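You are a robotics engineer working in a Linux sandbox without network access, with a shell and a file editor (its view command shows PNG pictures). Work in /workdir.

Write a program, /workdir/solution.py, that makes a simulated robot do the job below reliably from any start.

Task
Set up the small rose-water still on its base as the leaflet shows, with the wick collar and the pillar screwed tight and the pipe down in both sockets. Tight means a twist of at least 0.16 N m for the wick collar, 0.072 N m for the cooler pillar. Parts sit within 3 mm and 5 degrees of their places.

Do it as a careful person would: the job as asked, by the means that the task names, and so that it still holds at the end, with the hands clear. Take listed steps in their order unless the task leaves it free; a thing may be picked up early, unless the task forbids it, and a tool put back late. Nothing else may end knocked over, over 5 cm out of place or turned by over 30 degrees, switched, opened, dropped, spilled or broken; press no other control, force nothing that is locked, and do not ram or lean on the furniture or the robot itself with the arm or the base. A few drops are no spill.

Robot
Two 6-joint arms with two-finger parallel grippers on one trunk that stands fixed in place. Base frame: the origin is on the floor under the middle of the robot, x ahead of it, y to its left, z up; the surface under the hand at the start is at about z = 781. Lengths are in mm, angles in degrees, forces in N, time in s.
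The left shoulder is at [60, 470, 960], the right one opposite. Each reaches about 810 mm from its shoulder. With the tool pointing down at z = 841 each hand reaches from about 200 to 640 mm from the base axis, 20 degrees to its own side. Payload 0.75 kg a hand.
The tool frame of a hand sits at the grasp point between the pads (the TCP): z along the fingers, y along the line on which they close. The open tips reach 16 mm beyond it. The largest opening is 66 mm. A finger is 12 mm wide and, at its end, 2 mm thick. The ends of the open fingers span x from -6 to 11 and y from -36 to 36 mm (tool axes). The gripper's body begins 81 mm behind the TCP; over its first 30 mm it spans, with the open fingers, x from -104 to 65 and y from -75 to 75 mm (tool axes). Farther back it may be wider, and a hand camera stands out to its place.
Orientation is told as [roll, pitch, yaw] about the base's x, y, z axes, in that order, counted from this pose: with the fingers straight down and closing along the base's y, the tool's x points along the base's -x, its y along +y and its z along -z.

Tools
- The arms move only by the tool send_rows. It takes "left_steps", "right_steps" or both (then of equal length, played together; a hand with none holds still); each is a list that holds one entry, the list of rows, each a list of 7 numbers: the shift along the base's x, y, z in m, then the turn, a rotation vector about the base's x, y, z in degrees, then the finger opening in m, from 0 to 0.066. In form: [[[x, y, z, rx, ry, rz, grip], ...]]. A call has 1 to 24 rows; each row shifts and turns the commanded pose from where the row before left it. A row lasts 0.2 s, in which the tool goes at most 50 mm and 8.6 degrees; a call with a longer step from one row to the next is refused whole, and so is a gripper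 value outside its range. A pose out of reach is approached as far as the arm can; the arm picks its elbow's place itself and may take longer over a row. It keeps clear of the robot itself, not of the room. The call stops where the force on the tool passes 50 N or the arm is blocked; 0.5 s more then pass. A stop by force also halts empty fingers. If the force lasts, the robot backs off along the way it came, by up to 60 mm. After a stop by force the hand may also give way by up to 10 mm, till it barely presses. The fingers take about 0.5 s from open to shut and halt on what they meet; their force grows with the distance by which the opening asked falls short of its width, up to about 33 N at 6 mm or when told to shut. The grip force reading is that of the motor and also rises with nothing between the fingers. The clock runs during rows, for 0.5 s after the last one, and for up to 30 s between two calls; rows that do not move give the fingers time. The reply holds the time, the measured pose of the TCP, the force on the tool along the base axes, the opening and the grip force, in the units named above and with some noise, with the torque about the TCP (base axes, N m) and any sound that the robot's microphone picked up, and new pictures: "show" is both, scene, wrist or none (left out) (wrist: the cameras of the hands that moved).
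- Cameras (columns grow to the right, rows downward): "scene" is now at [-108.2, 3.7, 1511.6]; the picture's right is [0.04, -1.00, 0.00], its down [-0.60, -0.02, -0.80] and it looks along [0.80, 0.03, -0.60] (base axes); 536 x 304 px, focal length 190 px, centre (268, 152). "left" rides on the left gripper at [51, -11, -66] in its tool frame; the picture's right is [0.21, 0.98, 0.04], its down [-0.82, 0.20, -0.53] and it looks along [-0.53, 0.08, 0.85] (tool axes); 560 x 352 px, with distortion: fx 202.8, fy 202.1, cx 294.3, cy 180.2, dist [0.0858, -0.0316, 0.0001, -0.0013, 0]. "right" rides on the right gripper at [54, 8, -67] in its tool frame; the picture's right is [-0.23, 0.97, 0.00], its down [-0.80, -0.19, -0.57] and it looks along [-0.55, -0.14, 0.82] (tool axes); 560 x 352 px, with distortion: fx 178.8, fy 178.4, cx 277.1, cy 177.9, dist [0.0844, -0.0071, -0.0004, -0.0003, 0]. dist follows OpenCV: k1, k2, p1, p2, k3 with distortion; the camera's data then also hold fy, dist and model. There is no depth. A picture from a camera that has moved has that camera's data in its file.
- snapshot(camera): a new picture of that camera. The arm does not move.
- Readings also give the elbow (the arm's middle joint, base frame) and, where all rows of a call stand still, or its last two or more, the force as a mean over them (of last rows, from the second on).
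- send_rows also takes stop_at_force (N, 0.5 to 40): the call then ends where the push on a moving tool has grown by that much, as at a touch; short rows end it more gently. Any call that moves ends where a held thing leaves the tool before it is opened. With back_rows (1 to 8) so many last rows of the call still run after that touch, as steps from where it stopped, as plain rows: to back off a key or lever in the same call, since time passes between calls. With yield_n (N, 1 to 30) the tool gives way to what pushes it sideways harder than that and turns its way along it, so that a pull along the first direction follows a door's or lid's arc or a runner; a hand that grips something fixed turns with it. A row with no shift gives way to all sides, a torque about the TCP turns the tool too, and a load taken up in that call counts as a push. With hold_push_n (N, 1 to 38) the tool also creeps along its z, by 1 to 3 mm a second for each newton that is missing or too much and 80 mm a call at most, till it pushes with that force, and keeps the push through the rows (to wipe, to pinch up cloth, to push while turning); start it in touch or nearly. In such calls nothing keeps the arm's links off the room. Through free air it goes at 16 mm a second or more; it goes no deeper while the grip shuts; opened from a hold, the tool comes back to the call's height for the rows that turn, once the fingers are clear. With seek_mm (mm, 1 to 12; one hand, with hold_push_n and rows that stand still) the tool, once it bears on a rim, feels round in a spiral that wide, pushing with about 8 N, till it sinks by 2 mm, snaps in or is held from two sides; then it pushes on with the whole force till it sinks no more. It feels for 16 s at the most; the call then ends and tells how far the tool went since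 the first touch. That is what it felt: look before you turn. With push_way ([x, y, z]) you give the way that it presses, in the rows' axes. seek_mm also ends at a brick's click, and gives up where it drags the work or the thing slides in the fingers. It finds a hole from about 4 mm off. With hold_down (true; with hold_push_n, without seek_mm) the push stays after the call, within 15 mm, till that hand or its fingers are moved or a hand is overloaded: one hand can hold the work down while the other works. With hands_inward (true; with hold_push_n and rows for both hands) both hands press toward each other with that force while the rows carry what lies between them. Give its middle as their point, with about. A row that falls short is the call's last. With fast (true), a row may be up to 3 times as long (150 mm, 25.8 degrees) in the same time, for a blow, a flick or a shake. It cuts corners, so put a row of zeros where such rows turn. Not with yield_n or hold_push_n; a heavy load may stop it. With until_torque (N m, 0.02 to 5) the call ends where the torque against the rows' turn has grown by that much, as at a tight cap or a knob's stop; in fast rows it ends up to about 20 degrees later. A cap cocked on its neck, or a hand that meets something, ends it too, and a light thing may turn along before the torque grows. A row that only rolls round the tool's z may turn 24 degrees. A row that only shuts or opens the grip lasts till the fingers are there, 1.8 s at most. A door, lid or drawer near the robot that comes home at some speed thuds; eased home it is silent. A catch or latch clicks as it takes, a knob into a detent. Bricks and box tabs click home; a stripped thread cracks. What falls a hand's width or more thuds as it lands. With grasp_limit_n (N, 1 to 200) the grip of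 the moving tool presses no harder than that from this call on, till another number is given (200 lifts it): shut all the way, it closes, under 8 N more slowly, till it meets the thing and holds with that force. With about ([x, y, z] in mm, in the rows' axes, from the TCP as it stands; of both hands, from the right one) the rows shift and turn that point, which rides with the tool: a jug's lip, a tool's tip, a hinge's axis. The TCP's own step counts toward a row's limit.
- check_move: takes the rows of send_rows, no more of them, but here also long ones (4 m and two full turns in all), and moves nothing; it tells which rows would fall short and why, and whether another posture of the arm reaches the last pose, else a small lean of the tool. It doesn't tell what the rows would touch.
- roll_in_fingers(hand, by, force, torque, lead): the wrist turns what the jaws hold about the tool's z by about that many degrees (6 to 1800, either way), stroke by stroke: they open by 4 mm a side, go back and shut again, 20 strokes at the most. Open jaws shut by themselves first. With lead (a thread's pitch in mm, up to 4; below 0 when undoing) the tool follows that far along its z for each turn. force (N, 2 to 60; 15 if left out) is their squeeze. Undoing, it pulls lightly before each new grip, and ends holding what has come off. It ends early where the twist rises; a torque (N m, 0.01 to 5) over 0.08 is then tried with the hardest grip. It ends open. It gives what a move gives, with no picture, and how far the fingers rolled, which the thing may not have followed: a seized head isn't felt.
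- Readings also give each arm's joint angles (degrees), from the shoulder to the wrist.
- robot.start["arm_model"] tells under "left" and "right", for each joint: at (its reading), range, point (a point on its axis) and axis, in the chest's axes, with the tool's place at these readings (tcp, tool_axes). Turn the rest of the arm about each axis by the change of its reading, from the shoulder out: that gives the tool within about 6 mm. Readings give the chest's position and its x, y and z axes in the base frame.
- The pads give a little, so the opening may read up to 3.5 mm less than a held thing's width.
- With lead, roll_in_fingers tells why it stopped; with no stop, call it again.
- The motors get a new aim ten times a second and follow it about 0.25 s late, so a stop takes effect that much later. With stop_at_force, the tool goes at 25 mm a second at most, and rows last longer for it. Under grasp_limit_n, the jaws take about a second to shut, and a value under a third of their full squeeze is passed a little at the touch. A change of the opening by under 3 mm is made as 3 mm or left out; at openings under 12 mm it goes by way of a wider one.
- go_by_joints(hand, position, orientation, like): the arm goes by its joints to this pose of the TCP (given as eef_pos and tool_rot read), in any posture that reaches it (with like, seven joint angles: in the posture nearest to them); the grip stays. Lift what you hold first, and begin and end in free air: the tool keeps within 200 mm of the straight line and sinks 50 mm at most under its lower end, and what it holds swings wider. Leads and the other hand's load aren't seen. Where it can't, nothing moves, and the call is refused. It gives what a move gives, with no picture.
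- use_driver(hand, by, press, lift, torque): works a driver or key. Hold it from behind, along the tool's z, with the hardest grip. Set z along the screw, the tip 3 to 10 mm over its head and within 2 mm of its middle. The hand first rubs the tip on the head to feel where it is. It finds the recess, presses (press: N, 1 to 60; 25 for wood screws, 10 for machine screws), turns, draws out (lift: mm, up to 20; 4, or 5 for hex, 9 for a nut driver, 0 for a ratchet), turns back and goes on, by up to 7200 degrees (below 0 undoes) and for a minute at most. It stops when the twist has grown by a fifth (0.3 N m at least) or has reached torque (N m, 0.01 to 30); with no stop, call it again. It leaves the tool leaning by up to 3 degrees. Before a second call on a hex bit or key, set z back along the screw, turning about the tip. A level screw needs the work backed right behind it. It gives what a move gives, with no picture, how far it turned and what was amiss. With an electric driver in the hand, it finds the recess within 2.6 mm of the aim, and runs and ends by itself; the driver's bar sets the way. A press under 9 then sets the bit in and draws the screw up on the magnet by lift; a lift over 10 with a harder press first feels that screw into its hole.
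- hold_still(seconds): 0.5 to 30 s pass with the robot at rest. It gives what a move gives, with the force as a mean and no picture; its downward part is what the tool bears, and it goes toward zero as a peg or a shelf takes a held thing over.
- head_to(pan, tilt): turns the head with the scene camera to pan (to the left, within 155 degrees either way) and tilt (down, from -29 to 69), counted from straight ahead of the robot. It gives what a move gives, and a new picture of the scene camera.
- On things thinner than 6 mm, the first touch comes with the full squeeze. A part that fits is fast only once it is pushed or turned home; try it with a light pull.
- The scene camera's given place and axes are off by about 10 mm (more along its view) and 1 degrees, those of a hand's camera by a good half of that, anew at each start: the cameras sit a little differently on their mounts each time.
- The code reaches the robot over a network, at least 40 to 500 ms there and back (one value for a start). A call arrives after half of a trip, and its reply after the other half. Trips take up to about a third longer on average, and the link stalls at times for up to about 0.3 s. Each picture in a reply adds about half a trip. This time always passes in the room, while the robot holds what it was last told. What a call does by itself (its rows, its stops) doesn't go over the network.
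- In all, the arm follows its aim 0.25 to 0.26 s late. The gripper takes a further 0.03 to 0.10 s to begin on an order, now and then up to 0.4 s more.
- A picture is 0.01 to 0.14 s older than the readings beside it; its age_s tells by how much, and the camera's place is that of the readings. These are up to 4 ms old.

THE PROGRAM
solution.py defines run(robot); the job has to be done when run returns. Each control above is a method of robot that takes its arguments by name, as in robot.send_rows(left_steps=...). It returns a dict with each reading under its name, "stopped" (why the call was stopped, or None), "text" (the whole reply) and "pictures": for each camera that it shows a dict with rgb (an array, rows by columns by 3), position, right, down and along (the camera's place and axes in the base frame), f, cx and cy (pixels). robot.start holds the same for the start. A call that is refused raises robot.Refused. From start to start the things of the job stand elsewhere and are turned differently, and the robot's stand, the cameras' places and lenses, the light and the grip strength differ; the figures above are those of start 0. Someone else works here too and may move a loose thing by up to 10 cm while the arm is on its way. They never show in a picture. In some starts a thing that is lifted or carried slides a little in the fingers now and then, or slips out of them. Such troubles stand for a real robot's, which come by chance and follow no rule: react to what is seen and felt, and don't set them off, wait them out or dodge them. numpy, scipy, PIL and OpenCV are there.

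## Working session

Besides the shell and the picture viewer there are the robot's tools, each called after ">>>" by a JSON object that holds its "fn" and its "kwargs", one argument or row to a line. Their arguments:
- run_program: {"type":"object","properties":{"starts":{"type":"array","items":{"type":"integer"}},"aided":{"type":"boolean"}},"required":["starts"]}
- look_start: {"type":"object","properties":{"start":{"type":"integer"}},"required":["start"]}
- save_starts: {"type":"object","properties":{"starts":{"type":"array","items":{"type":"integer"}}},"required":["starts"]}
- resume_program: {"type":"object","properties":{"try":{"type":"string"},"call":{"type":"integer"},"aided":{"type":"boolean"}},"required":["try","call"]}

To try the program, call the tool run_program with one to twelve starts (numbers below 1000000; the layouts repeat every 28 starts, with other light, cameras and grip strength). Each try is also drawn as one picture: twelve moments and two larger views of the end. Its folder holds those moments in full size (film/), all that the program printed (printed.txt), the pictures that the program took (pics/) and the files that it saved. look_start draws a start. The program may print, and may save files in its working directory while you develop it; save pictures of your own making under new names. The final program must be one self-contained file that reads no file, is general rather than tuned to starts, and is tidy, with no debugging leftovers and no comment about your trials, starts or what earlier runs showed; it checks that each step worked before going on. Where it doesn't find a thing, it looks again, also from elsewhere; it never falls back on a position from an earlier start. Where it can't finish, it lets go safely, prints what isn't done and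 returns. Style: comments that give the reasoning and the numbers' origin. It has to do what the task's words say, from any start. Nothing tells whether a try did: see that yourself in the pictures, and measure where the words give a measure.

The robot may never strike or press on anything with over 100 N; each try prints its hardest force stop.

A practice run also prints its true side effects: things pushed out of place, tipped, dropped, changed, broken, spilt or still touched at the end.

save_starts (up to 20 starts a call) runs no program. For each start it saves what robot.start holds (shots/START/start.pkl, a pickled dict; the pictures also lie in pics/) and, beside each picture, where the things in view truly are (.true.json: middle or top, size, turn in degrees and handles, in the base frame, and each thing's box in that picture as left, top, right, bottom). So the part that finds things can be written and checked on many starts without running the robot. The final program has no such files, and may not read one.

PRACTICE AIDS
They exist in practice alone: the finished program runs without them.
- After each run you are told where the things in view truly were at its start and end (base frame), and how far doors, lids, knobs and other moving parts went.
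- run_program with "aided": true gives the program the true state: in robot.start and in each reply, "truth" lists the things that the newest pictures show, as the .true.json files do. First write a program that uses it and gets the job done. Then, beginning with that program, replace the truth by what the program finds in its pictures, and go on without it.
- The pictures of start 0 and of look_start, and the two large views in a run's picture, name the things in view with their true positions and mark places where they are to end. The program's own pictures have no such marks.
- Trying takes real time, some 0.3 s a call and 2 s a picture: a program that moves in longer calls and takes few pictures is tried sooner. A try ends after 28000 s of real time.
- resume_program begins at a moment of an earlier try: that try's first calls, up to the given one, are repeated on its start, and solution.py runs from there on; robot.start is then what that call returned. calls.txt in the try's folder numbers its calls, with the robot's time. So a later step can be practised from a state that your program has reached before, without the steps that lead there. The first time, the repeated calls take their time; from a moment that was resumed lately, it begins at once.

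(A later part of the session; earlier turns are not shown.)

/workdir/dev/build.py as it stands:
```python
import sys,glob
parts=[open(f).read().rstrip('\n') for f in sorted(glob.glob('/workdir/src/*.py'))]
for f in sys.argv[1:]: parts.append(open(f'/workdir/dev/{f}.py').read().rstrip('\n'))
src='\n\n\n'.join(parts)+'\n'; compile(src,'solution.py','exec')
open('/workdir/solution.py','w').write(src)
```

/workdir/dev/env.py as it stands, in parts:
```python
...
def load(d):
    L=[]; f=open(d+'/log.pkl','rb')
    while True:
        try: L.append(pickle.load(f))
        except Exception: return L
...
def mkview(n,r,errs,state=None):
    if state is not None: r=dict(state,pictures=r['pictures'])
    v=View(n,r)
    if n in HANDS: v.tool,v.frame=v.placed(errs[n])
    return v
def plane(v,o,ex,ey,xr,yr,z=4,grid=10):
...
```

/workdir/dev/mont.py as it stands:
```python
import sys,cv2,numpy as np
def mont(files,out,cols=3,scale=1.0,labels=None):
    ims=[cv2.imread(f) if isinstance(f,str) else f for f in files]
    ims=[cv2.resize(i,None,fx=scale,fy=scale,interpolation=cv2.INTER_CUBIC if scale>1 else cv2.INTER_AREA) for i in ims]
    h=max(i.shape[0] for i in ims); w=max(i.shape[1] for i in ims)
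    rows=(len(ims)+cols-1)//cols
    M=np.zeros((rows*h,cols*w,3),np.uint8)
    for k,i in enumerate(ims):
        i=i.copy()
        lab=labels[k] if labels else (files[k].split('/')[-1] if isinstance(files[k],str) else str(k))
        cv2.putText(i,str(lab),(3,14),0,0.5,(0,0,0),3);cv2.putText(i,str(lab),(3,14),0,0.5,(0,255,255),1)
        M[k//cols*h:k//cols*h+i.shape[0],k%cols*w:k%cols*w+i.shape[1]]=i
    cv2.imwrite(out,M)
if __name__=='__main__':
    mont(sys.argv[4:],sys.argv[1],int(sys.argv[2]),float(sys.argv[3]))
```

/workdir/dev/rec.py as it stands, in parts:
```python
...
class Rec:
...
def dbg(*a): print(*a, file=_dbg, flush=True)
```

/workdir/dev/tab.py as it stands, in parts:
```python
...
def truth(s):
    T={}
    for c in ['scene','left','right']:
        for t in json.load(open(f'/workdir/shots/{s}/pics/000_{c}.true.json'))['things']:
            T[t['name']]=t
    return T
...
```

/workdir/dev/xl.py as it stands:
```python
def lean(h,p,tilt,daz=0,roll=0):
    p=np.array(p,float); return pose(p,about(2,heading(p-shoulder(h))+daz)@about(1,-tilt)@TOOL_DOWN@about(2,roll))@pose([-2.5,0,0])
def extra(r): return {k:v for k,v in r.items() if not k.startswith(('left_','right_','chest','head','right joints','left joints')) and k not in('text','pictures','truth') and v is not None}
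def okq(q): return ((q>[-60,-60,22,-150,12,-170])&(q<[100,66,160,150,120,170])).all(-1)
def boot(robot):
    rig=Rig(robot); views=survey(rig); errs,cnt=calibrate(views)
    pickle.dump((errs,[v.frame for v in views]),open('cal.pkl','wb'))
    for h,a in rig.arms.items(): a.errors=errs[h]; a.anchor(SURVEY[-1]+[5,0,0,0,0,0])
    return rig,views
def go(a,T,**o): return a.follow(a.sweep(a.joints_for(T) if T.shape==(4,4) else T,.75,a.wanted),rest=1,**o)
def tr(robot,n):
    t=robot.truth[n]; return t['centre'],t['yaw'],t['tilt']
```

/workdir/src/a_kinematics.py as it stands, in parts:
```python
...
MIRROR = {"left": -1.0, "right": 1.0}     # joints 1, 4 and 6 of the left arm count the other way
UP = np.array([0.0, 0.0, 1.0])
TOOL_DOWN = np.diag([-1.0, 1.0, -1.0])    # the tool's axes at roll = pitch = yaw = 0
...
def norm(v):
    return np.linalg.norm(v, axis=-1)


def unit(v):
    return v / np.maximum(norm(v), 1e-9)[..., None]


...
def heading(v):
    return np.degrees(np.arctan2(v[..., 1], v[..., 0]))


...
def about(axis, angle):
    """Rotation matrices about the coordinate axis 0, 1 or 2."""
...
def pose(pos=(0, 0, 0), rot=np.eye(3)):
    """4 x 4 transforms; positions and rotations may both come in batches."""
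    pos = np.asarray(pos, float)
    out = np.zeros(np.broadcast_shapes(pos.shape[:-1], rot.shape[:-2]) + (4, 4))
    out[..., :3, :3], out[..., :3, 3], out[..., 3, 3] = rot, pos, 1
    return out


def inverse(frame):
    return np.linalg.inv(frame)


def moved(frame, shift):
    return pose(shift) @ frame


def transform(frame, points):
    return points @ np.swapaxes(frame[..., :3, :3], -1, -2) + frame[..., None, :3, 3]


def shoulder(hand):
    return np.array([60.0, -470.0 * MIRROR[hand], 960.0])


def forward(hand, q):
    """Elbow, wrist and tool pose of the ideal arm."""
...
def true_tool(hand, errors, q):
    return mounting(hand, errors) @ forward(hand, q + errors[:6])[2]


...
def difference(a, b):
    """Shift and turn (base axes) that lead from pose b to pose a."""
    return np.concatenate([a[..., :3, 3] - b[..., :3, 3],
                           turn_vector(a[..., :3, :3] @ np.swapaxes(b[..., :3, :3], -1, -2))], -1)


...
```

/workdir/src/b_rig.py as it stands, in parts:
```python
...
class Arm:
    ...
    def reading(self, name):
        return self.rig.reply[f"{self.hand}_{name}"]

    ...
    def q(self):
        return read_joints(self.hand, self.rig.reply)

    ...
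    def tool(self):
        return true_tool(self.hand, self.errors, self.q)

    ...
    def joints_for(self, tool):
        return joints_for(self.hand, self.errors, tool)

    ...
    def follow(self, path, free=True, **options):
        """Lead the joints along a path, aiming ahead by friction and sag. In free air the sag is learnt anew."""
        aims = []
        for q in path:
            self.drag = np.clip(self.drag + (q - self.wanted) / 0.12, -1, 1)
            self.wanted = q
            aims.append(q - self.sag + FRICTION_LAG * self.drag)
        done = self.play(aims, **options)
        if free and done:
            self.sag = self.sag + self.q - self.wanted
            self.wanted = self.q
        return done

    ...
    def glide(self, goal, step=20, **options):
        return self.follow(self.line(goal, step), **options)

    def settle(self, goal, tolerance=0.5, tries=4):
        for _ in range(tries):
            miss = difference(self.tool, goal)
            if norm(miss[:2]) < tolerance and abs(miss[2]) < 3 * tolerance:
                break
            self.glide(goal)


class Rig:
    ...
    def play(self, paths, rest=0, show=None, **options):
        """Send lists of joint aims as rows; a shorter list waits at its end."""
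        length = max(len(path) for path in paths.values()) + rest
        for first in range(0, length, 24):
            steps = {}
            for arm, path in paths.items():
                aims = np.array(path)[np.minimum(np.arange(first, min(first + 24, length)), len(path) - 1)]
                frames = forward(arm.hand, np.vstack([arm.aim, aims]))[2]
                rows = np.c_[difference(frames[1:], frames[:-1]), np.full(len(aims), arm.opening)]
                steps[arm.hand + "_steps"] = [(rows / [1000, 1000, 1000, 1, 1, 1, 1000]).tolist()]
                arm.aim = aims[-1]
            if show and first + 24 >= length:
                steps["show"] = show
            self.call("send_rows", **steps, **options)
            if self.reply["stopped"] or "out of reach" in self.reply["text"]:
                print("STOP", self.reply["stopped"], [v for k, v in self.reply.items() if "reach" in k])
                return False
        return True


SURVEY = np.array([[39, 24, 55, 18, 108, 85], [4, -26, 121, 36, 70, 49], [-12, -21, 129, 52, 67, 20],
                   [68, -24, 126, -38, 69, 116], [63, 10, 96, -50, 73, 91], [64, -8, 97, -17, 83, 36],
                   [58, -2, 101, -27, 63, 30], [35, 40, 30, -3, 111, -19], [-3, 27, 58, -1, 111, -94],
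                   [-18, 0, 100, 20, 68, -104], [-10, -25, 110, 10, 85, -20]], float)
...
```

View /workdir/dev/m1.png

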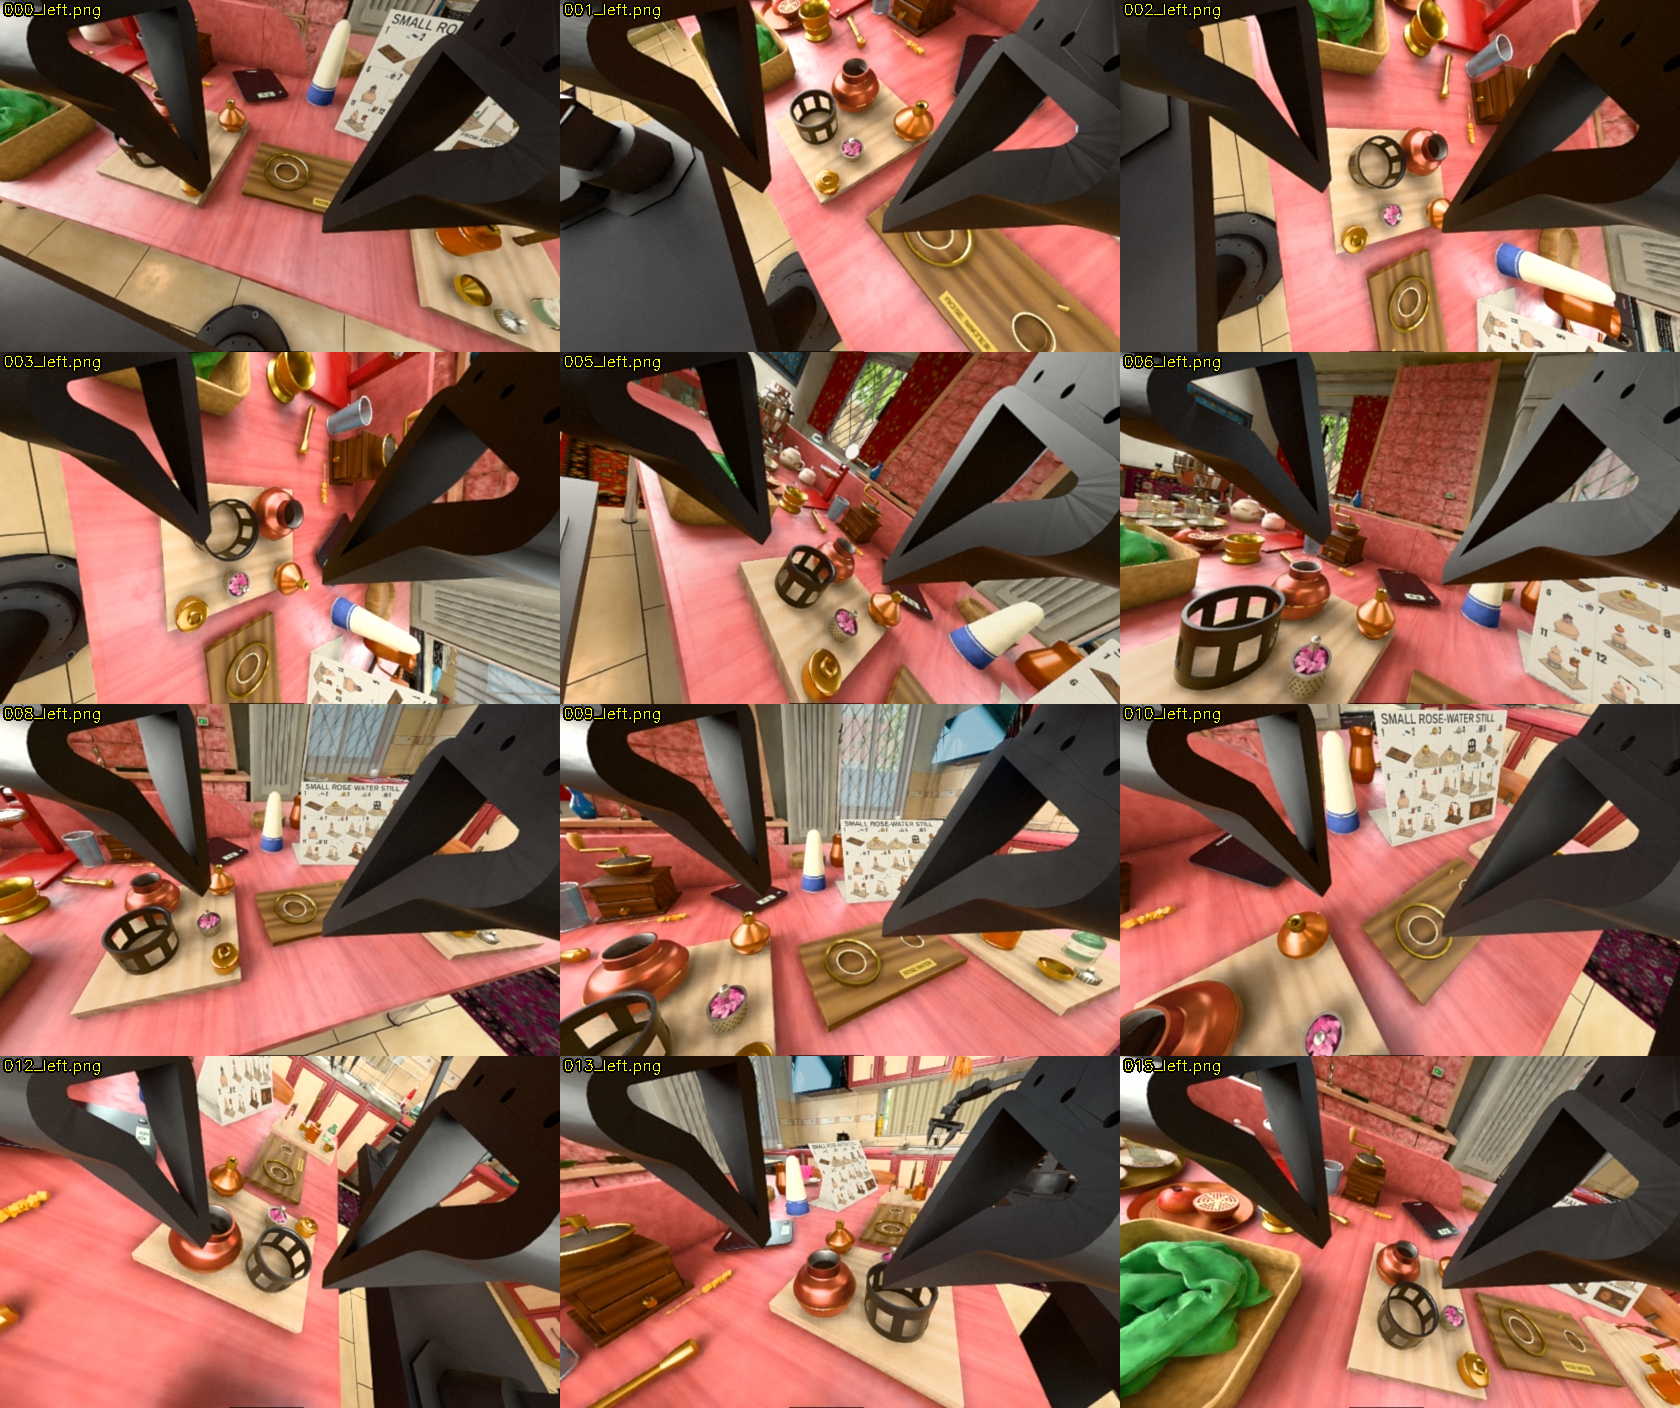

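View /workdir/dev/m2.png

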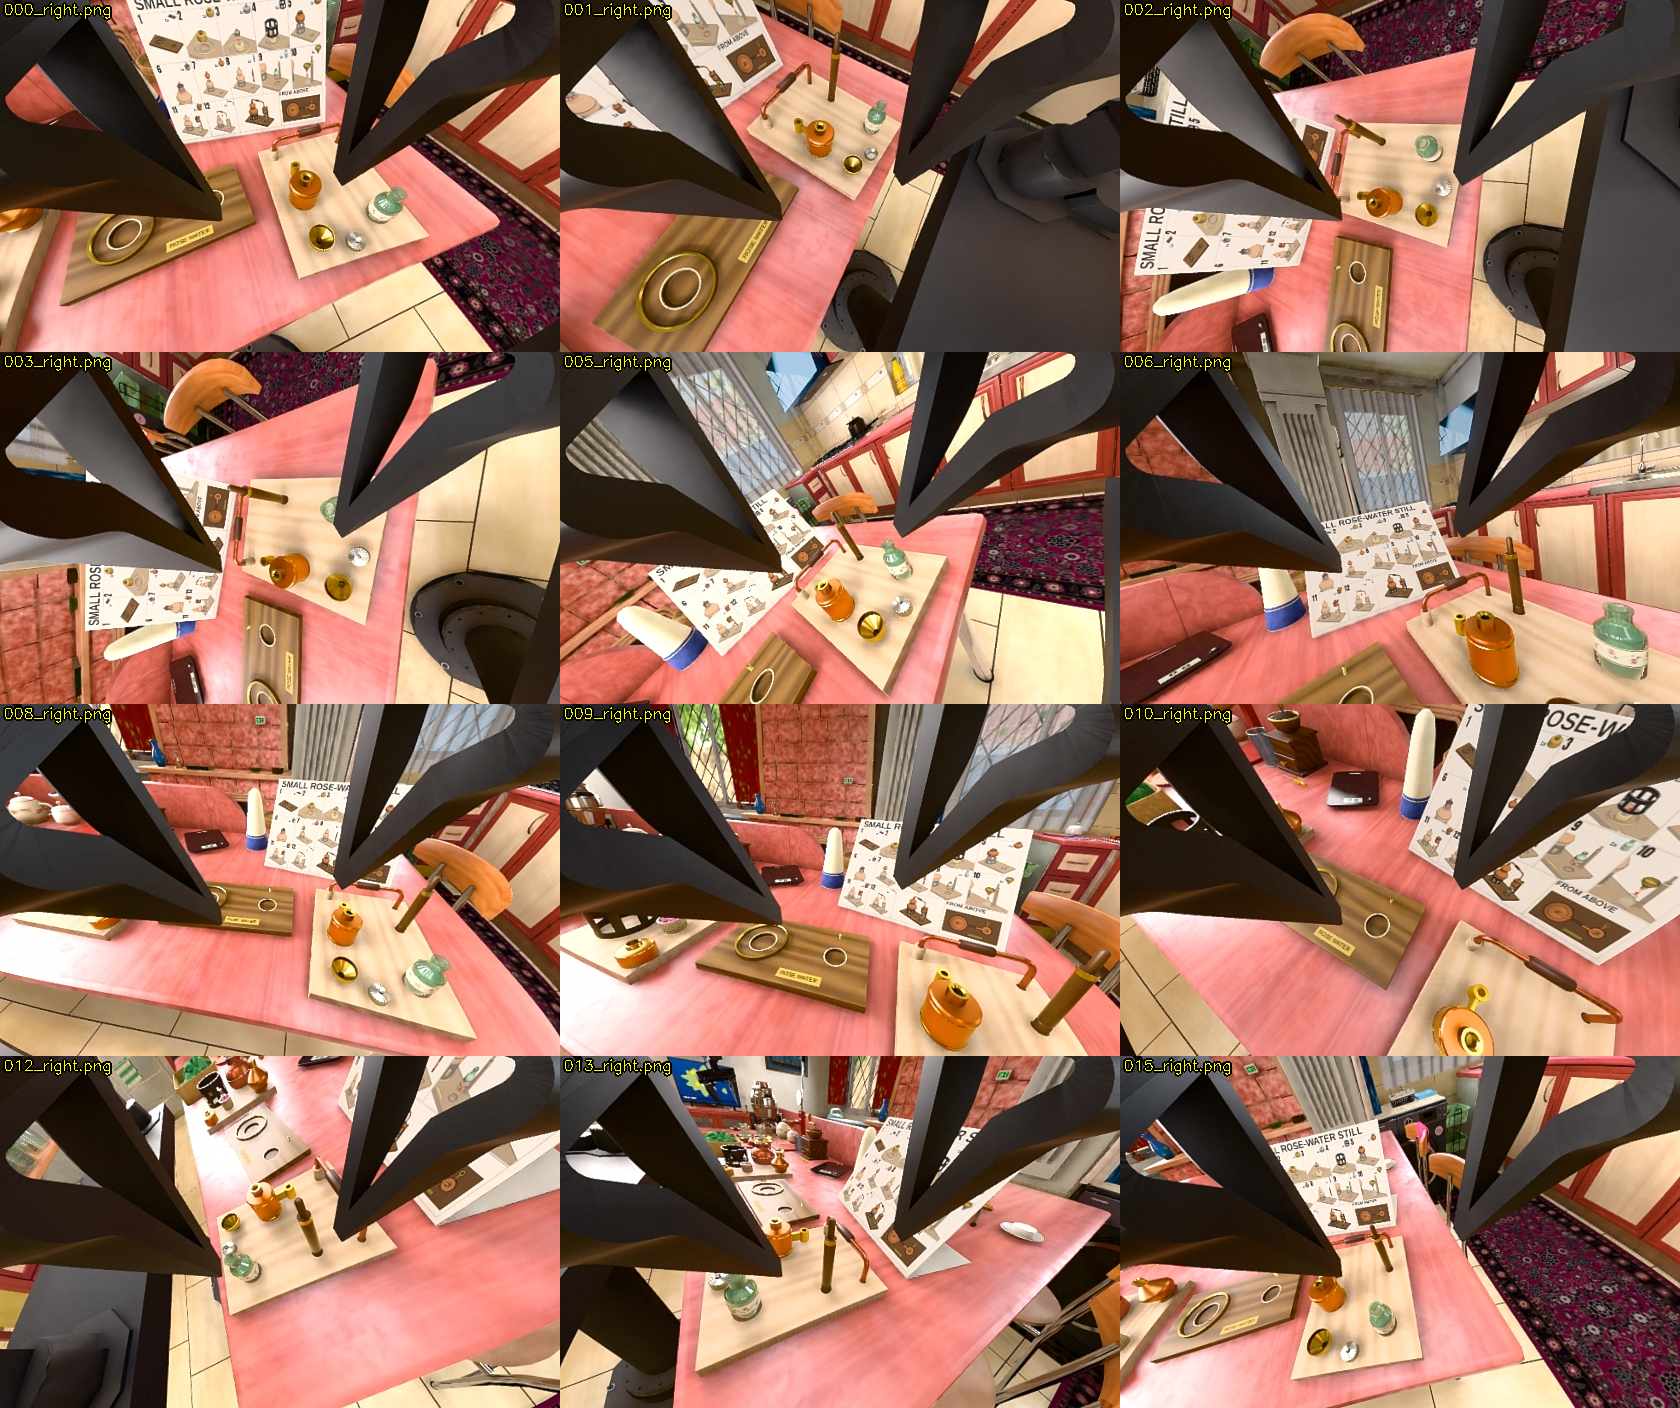

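```bash
cd /workdir; python3 - <<'E'
import re
s=open('src/b_rig.py').read()
s=s.replace('''                print("STOP", self.reply["stopped"], [v for k, v in self.reply.items() if "reach" in k])
                return False
''','''                for arm in paths:
                    arm.aim = arm.wanted = arm.q
                return False
''')
s=s.replace('''            self.sag = self.sag + self.q - self.wanted
''','''            self.sag = np.clip(self.sag + self.q - self.wanted, -2.5, 2.5)
''')
open('src/b_rig.py','w').write(s)
E
cat > src/d_room.py <<'E'
# ======================================================================================
# Room for the arms
# ======================================================================================

def ball_row(first, last, count):
    return np.linspace(first, last, count)


# The hand as balls (x, y, z, radius) in its tool frame: the fingers' rail, the small camera, the large
# one with its mount, and the wrist motor; then one finger by its edges, with y counted from its pad.
HAND_BALLS = np.vstack([ball_row((x, -62, -90, 20), (x, 62, -90, 20), 6) for x in (-20, 10)]
                       + [ball_row((52, 0, -80, 21), (35, 0, -105, 25), 2),
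                          ball_row((-90, 0, -119, 37), (-50, 0, -125, 30), 2),
                          ball_row((0, 0, -125, 42), (0, 0, -200, 45), 3)])
FINGER_BALLS = np.vstack([ball_row((2.5 + 2.5 * side, 1, 15, 1), (2 + 24 * side, y, -56, 5), 11)
                          for side in (-1, 1) for y in (10, 27)])
JOINT_LIMITS = np.array([[-70, -60, 20, -165, 15, -170], [110, 67, 165, 165, 122, 170]])


def within_limits(q):
    return ((q > JOINT_LIMITS[0]) & (q < JOINT_LIMITS[1])).all(-1)


def tool_balls(gap):
    return np.vstack([HAND_BALLS] + [(FINGER_BALLS + [0, gap / 2, 0, 0]) * [1, side, 1, 1] for side in (-1, 1)])


def arm_balls(arm, q, balls):
    """Centres and radii of the forearm's balls and of these balls that ride on the tool."""
    elbow, wrist, _ = forward(arm.hand, q + arm.errors[:6])
    forearm = np.stack(np.linspace(elbow, wrist, 7), -2)
    return (np.concatenate([forearm, transform(true_tool(arm.hand, arm.errors, q), balls[:, :3])], -2),
            np.r_[np.full(7, 42.0), balls[:, 3]])
E
cat > dev/x3.py <<'E'
def hh(O,q,A,extra):
    c,r=arm_balls(O,q,tool_balls(66)); c2,r2=arm_balls(A,A.q,tool_balls(A.gap)); c2=np.vstack([c2,extra[:3]]); r2=np.r_[r2,extra[3]]
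    return np.minimum((norm(c[...,None,:]-c2)-r[:,None]-r2).min((-1,-2)), (c[...,2]-r).min(-1)-860)
def run(robot):
    robot=Rec(robot); rig,views=boot(robot); marks=[]; rng=np.random.default_rng(0)
    L=[('spirit burner','left',-13,66,125),('stove ring','left',-2,30,190),('still pot','left',0,66,190),('petal basket','left',-2,36,135),('onion head','left',1,44,160),
         ('wick collar','right',-5,50,125),('drip funnel','right',7,60,125),('receiver bottle','right',1,46,140),('cooler drum','right',4,44,160),('cooler pillar','right',-40,40,150),('swan neck pipe','right',-4,44,190)]
    first=robot.truth['still base']['centre'][0]
    for name,h,dz,op,dist in L:
        A=rig.arms[h]; O=rig.arms['left' if h=='right' else 'right']; t=robot.truth[name]; top=t['foot_top_z'][1]
        c=np.array(t['centre']); p=np.r_[c[:2],top+dz]; daz=0; roll=0
        if name=='stove ring': p=p+about(2,heading(p-shoulder(h)))@[0,t['size'][0]/2-2,0]; daz=heading(c-shoulder(h))-heading(p-shoulder(h))
        if name=='cooler drum': p=p-about(2,t['yaw'])@[0,(t['size'][1]-t['size'][0])/2,0]
        if name=='swan neck pipe': daz=t['yaw']+90-heading(p-shoulder(h)); roll=90
        tilt=next(tl for tl in range(10,60,5) if okq(A.joints_for(moved(lean(h,p,tl,daz,roll),[[0,0,0],[0,0,max(60,990-p[2])]]))).all())
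        G=lean(h,p,tilt,daz,roll); H=moved(G,[0,0,max(60,990-p[2])])
        def mark(k): marks.append((name,k,robot.n))
        A.opening=op; go(A,H); A.glide(moved(G,[0,0,45]),show='wrist'); mark('hover'); A.glide(moved(G,[0,0,25])); e1=difference(A.tool,moved(G,[0,0,25])); A.glide(G,8,show='wrist'); mark('open'); e2=difference(A.tool,G)
        A.opening=0; A.follow([A.wanted],free=False,rest=4); held=inverse(A.tool)@np.r_[c,1]; Gt=A.tool; mark('shut')
        dbg(name,tilt,e1[:3],e2[:3],'shut',difference(A.tool,G)[:3],A.gap,A.reading('grip_force'),tr(robot,name))
        A.glide(moved(G,[0,0,25]),6,free=False); A.glide(H,show='wrist'); mark('lifted'); dbg('  lifted',difference(A.tool,H)[:3],A.gap,A.sag,tr(robot,name),(A.tool@held)[:3],extra(rig.reply))
        S=lean(h,[330,-40*MIRROR[h],1030],tilt,0,roll); go(A,S); ctr=(A.tool@held)[:3]-[0,0,55 if name=='cooler pillar' else 5]
        for e in (-30,0,35):
            N=3000; az=heading(ctr-shoulder(O.hand))+rng.uniform(-30,30,N); d=dist+rng.uniform(0,70,N); el=e+rng.uniform(-8,8,N)
            eye=ctr-d[:,None]*(about(2,az)@about(1,el)@[1,0,0]); ahead=rng.uniform(5,60,N)
            V=pose(eye,about(2,az)@about(1,-(90-el-ahead))@TOOL_DOWN)@pose([-52,0,66]); q=O.joints_for(V)
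            ok=within_limits(q)&(q[:,4]>22); cost=d+2*abs(el-e)+1.0*np.maximum(ahead-25,0)
            ball=np.r_[ctr,min(max(t['size'][:2])/2,60)]
            for i in np.argsort(np.where(ok,cost,1e9))[:ok.sum()]:
                if hh(O,q[i],A,ball)>18 and hh(O,np.linspace(O.q,q[i],15),A,ball).min()>12: break
            else: dbg('no view',e); continue
            O.opening=66; go(O,q[i],show='wrist'); mark(f'side{e}'); dbg('  view',e,el[i],d[i],ahead[i],extra(rig.reply))
        dbg('  shown',tr(robot,name),(A.tool@held)[:3],A.sag)
        O.glide(O.tool@pose([0,0,-70])); go(O,SURVEY[-1]+[25,0,0,0,0,0]); go(A,H); A.glide(moved(Gt,[0,0,36])); A.glide(moved(Gt,[0,0,28])); A.settle(moved(Gt,[0,0,26])); A.glide(moved(Gt,[0,0,1]),5,free=False)
        e=difference(A.tool,Gt); A.opening=op; A.follow([A.wanted],free=False,rest=2); A.glide(H,free=False,show='wrist'); dbg('  back',e[:3],tr(robot,name),rig.reply['time_s'])
        if name=='onion head': go(A,SURVEY[-1]+[25,0,0,0,0,0])
        pickle.dump(marks,open('marks.pkl','wb'))
E
python3 dev/build.py rec xl x3
```

```text
(no output)
```

>>> {"fn": "run_program", "kwargs": {
  "starts": [7],
  "aided": true
}}

```text
start 7: the program ran to its end; ended at 636 s after 265 calls; force stops 0; side effects: rs pillar on the floor; picture: runs/010_start7/film.png
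truly, at the start (base frame, mm): still base middle [515.0, -14.0, 795.0], turned -83.0 degrees; spirit burner middle [385.0, 233.0, 818.0], turned -12.0 degrees; stove ring middle [434.0, 374.0, 835.0], turned 147.0 degrees; still pot middle [553.0, 399.0, 843.0], turned 126.0 degrees; petal basket middle [464.0, 267.0, 830.0], turned -61.0 degrees; onion head middle [598.0, 248.0, 841.0], turned -161.0 degrees; receiver bottle middle [392.0, -406.0, 838.0], turned 159.0 degrees; drip funnel middle [378.0, -283.0, 804.0], turned 130.0 degrees; cooler drum middle [485.0, -289.0, 832.0], turned -93.0 degrees; swan neck pipe middle [592.0, -349.0, 824.0], turned -91.0 degrees; wick collar middle [357.0, -338.0, 813.0], turned 42.0 degrees; cooler pillar middle [518.0, -422.0, 864.0], turned -9.0 degrees; still cooler board middle [480.0, -348.0, 802.0], turned -91.0 degrees
truly, at the end (base frame, mm): still base middle [515.0, -14.0, 795.0], turned -83.0 degrees; spirit burner middle [385.0, 232.0, 818.0], turned -12.0 degrees; stove ring middle [438.0, 375.0, 835.0], turned 149.0 degrees; still pot middle [555.0, 397.0, 843.0], turned 126.0 degrees; petal basket middle [466.0, 263.0, 830.0], turned -62.0 degrees; onion head middle [600.0, 245.0, 841.0], turned -164.0 degrees; receiver bottle middle [392.0, -405.0, 838.0], turned 158.0 degrees; drip funnel middle [367.0, -291.0, 812.0], turned 142.0 degrees; cooler drum middle [526.0, -317.0, 823.0], turned -156.0 degrees; swan neck pipe middle [636.0, -433.0, 797.0], turned -135.0 degrees; wick collar middle [358.0, -334.0, 813.0], turned 47.0 degrees; still cooler board middle [480.0, -348.0, 802.0], turned -91.0 degrees; leaflet middle [816.0, -257.0, 911.0], turned -97.0 degrees; still pot board middle [494.0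, 334.0, 789.0], turned -88.0 degrees
truly, parts that move: kitchen scale tare button slides from 0 (shut) to 2 (open) mm: -0 at the start, -0 to -0 on the way, -0 at the end
```

```bash
cd /workdir; cat runs/010_start7/dbg.txt | grep -v "  view" | cut -c1-220; cd dev; cat > sh3.py <<'E'
from env import *
R='../runs/010_start7'; L=load(R); errs,_=pickle.load(open(R+'/cal.pkl','rb')); marks=pickle.load(open(R+'/marks.pkl','rb'))
M={(n,k):i for n,k,i in marks}
def vw(n,k):
    r=L[M[n,k]][2]; h=list(r['pictures'])[0]; return mkview(h,r,errs), {t['name']:t for t in r['truth']}.get(n)
def persp(v,c,half,z=4,grid=0):
    d=unit(c-v.eye); ex=unit(np.cross(d,UP)); ey=np.cross(ex,d)
    return plane(v,c,ex,ey,(-half,half),(-half,half),z,grid)
E
python3 - <<'E'
from sh3 import *
ims=[];lab=[]
for n,half in [('spirit burner',40),('stove ring',75),('still pot',75),('petal basket',45),('onion head',60),('wick collar',30)]:
    for k in ('side-30','side0','side35','hover'):
        v,t=vw(n,k); ims.append(persp(v,np.array(t['centre'],float),half,150/half)); lab.append(n+' '+k)
mont(ims,'m1.png',4,1,lab)
E
```

```text
spirit burner 10 [-0.38  2.37 -0.11] [ 0.03 -1.21  0.31] shut [-0.09 -1.27 -0.04] 50.0 30.2 ([384.0, 231.0, 818.0], -12.0, 0)
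  lifted [-1.41 -0.26 -8.65] 50.0 [ 0.1   1.47  0.89  0.02 -0.25 -0.27] ([383.0, 232.0, 976.0], -13.0, 1) [383.61 234.05 975.43] {'time_s': 52.5}
no view 0
no view 35
  shown ([326.0, 42.0, 1026.0], -35.0, 1) [ 328.49   43.87 1025.86] [ 0.08  1.34  0.28 -0.11  0.06  0.31]
  back [0.91 1.33 4.16] ([385.0, 232.0, 818.0], -12.0, 0) 101.2
stove ring 10 [-0.99  1.12 -0.36] [ 0.4   0.41 -0.88] shut [ 0.57  0.75 -1.57] 4.7 30.0 ([436.0, 374.0, 835.0], 149.0, 0)
  lifted [-0.86  0.92 -9.35] 4.7 [ 0.04  1.46  0.99 -0.27 -0.38 -0.21] ([434.0, 375.0, 949.0], 149.0, 1) [431.62 374.11 949.77] {'time_s': 114.4}
  shown ([289.0, 12.0, 1002.0], 106.0, 1) [ 287.29   13.78 1002.72] [ 0.14  1.23  0.67 -0.22 -0.07  0.03]
  back [ 0.77 -0.11  3.26] ([438.0, 375.0, 835.0], 149.0, 0) 153.7
still pot 10 [ 0.64 -0.89 -1.35] [-1.06 -0.47  0.44] shut [-0.86 -0.08  0.15] 56.2 30.2 ([553.0, 397.0, 843.0], 126.0, 0)
  lifted [  0.68   1.05 -14.44] 56.2 [-0.01  2.4   0.54 -0.01 -0.07 -0.33] ([554.0, 399.0, 932.0], 126.0, 1) [553.66 400.3  932.45] {'time_s': 165.9}
  shown ([328.0, 38.0, 986.0], 77.0, 1) [329.18  39.84 990.43] [ 0.18  1.92  0.66 -0.17  0.05  0.22]
  back [ 1.48 -0.32  4.77] ([555.0, 397.0, 843.0], 126.0, 0) 204.2
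petal basket 10 [ 1.52  0.25 -0.96] [-0.42 -0.07 -0.25] shut [-0.89  0.08 -2.  ] 11.2 30.0 ([464.0, 265.0, 830.0], -61.0, 0)
  lifted [-1.06  1.2  -9.69] 11.2 [-0.03  1.29  1.35 -0.15 -0.71  0.1 ] ([463.0, 267.0, 954.0], -61.0, 0) [463.59 268.31 954.34] {'time_s': 217.6}
  shown ([330.0, 37.0, 1009.0], -92.0, 1) [ 331.06   38.86 1009.26] [-0.07  1.29  0.36 -0.01  0.   -0.18]
  back [ 1.07 -1.22  6.2 ] ([466.0, 263.0, 830.0], -62.0, 0) 257.1
onion head 10 [ 0.51 -0.18  0.62] [ 0.91 -0.35  2.56] shut [1.09 0.06 2.34] 22.0 30.4 ([598.0, 247.0, 841.0], -162.0, 0)
  lifted [-0.3   0.88 -3.1 ] 22.0 [-0.12  1.24  0.46 -0.14  0.02 -0.08] ([597.0, 248.0, 942.0], -161.0, 1) [595.96 249.07 942.62] {'time_s': 270.0}
  shown ([330.0, 37.0, 979.0], 163.0, 1) [330.18  38.29 979.09] [-0.18  2.5  -0.41  0.08  0.26 -0.33]
  back [ 0.16 -1.31  4.99] ([600.0, 245.0, 841.0], -164.0, 0) 309.2
wick collar 10 [-0.28  0.32  0.97] [-0.38 -0.06 -1.27] shut [-0.46 -0.3  -1.49] 29.2 29.7 ([356.0, -336.0, 813.0], 42.0, 0)
  lifted [-0.88 -1.   -4.52] 29.2 [ 0.09  1.07  0.72 -0.21 -0.09  0.06] ([356.0, -337.0, 979.0], 42.0, 1) [ 356.52 -338.76  979.  ] {'time_s': 326.5}
no view 35
  shown ([329.0, -35.0, 1022.0], 81.0, 1) [ 329.48  -38.46 1022.63] [ 0.21  0.71  1.55 -0.18 -1.1   0.19]
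  back [1.74 2.17 6.83] ([359.0, -334.0, 813.0], 47.0, 0) 368.9
drip funnel 10 [ 0.23 -0.71 -0.22] [ 1.68 -0.06 -1.19] shut [ 1.68 -0.06 -2.36] 41.4 30.4 ([378.0, -282.0, 804.0], 133.0, 1)
  lifted [-0.82  0.41 -5.74] 41.0 [ 0.23  1.23  0.83 -0.21 -0.57  0.11] ([376.0, -281.0, 960.0], 135.0, 5) [ 375.27 -282.67  959.66] {'time_s': 382.1}
no view 35
  shown ([332.0, -38.0, 1010.0], 162.0, 5) [ 330.96  -41.65 1010.  ] [-0.08  1.4  -0.27 -0.21  0.33  0.27]
  back [ 4.43  3.97 15.18] ([366.0, -291.0, 812.0], 142.0, 60) 425.2
receiver bottle 10 [ 1.28 -0.86 -0.46] [ 0.53 -0.24 -0.2 ] shut [ 0.54 -0.13 -1.18] 21.6 30.3 ([392.0, -405.0, 838.0], 159.0, 0)
  lifted [-1.29 -0.01 -4.67] 21.6 [ 0.06  1.22  0.68 -0.12 -0.17  0.29] ([390.0, -405.0, 947.0], 159.0, 0) [ 389.98 -406.04  947.53] {'time_s': 438.0}
  shown ([329.0, -37.0, 995.0], -154.0, 1) [328.83 -41.21 995.69] [ 0.07  0.7   0.86 -0.1  -0.09  0.02]
  back [0.08 0.83 0.71] ([392.0, -405.0, 838.0], 158.0, 0) 478.5
cooler drum 10 [-0.6   1.41  0.05] [ 0.29 -0.9   0.12] shut [ 0.89 -1.38 -1.07] 22.0 30.3 ([485.0, -289.0, 832.0], -93.0, 0)
  lifted [ 0.72 -0.76 -9.29] 22.0 [ 0.1   1.84  0.71 -0.29 -0.31  0.51] ([485.0, -289.0, 933.0], -92.0, 0) [ 484.1  -289.    933.56] {'time_s': 491.5}
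  shown ([345.0, -26.0, 991.0], -55.0, 2) [344.68 -30.21 990.95] [-0.08  0.78  1.06  0.02 -0.62  0.07]
  back [ 3.96  2.92 11.84] ([516.0, -291.0, 833.0], -90.0, 26) 529.6
cooler pillar 10 [ 0.8  -1.17 -0.7 ] [-0.07  2.04  0.37] shut [-0.17  2.14 -0.62] 16.2 30.0 ([518.0, -420.0, 864.0], -9.0, 1)
  lifted [-1.21 -0.83 -9.7 ] 16.2 [ 0.08  1.51  1.36 -0.07 -0.93  0.27] ([517.0, -423.0, 939.0], -9.0, 1) [ 516.22 -425.2   938.98] {'time_s': 542.1}
no view -30
  shown ([332.0, -36.0, 997.0], 43.0, 2) [332.49 -42.05 996.39] [-0.05  0.81  1.08 -0.03 -0.7  -0.01]
  back [ 6.72  1.87 17.6 ] ([469.0, -753.0, 7.0], 81.0, 90) 577.9
swan neck pipe 10 [-0.1   0.51 -0.51] [ 0.21  0.7  -0.12] shut [-0.07  0.51 -0.73] 17.3 29.7 ([591.0, -349.0, 824.0], -91.0, 3)
  lifted [ -0.34   0.3  -15.33] 17.3 [ 0.16  2.11  1.27  0.04 -0.7   0.28] ([592.0, -349.0, 938.0], -91.0, 5) [ 590.98 -349.26  937.4 ] {'time_s': 593.5}
  shown ([343.0, -36.0, 1003.0], -39.0, 27) [330.33 -40.53 997.51] [-0.28  2.11  0.69  0.32 -0.2  -0.18]
  back [ 4.25 -0.26 12.63] ([636.0, -433.0, 797.0], -135.0, 69) 636.0Traceback (most recent call last):
  File "<stdin>", line 5, in <module>
  File "/workdir/dev/sh3.py", line 5, in vw
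    r=L[M[n,k]][2]; h=list(r['pictures'])[0]; return mkview(h,r,errs), {t['name']:t for t in r['truth']}.get(n)
        ~^^^^^
KeyError: ('spirit burner', 'side0')
```

View /workdir/dev/m1.png

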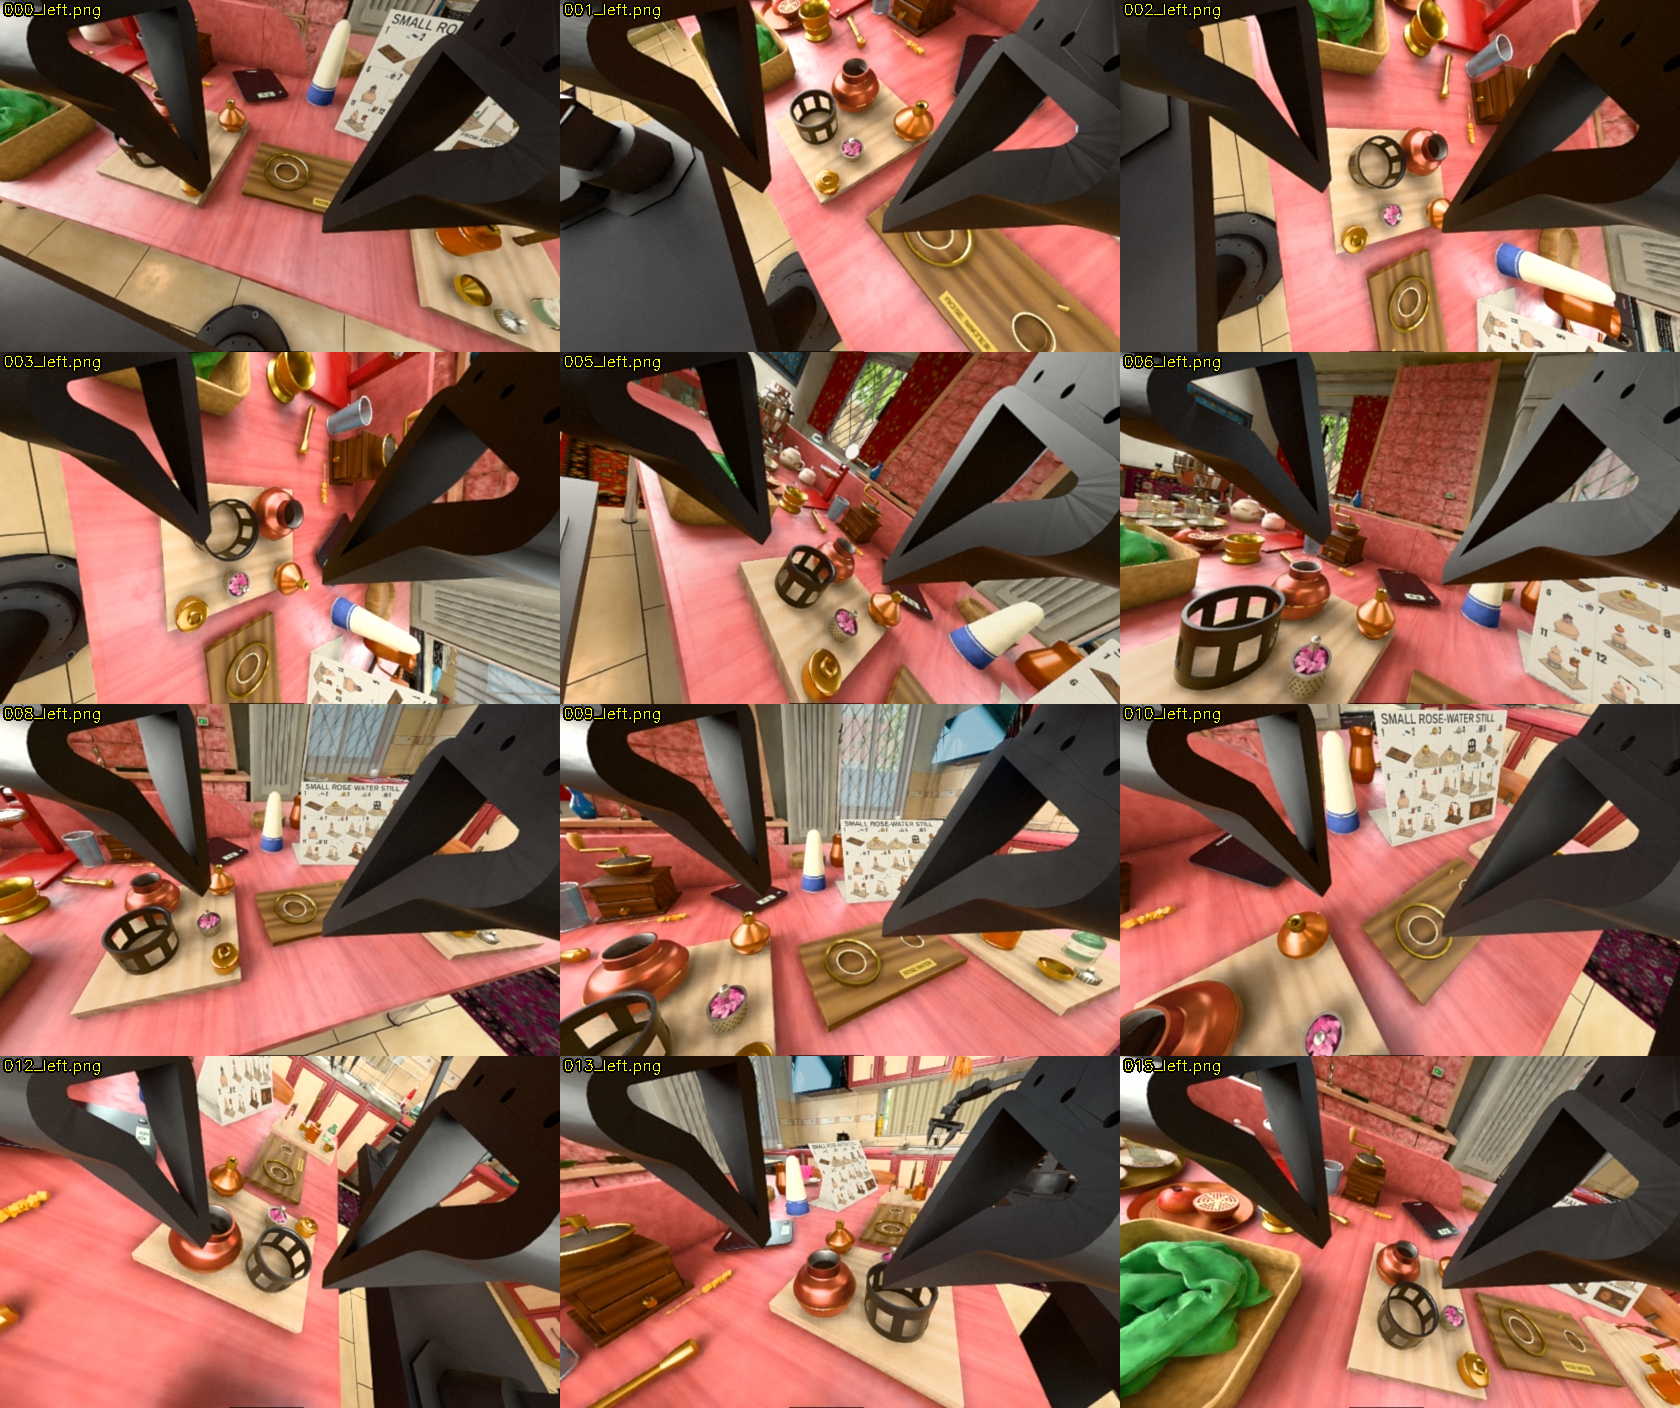

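```bash
cd /workdir/dev; python3 - <<'E'
from sh3 import *
for out,LL in (('m1.png',[('stove ring',70),('still pot',70),('petal basket',42),('onion head',55)]),('m2.png',[('wick collar',25),('drip funnel',35),('receiver bottle',50),('cooler drum',62),('cooler pillar',90)])):
  ims=[];lab=[]
  for n,half in LL:
    for k in ('side-30','side0','side35','hover'):
        nn=n;hf=half
        if (n,k) not in M: nn,k,hf={'wick collar':('spirit burner','side-30',35),'drip funnel':('spirit burner','hover',35),'cooler pillar':('swan neck pipe','side0',100)}[n]
        v,t=vw(nn,k); ims.append(persp(v,np.array(t['centre'],float),hf,165/hf)); lab.append(nn+' '+k)
  mont(ims,out,4,1,lab)
E
```

```text
(no output)
```

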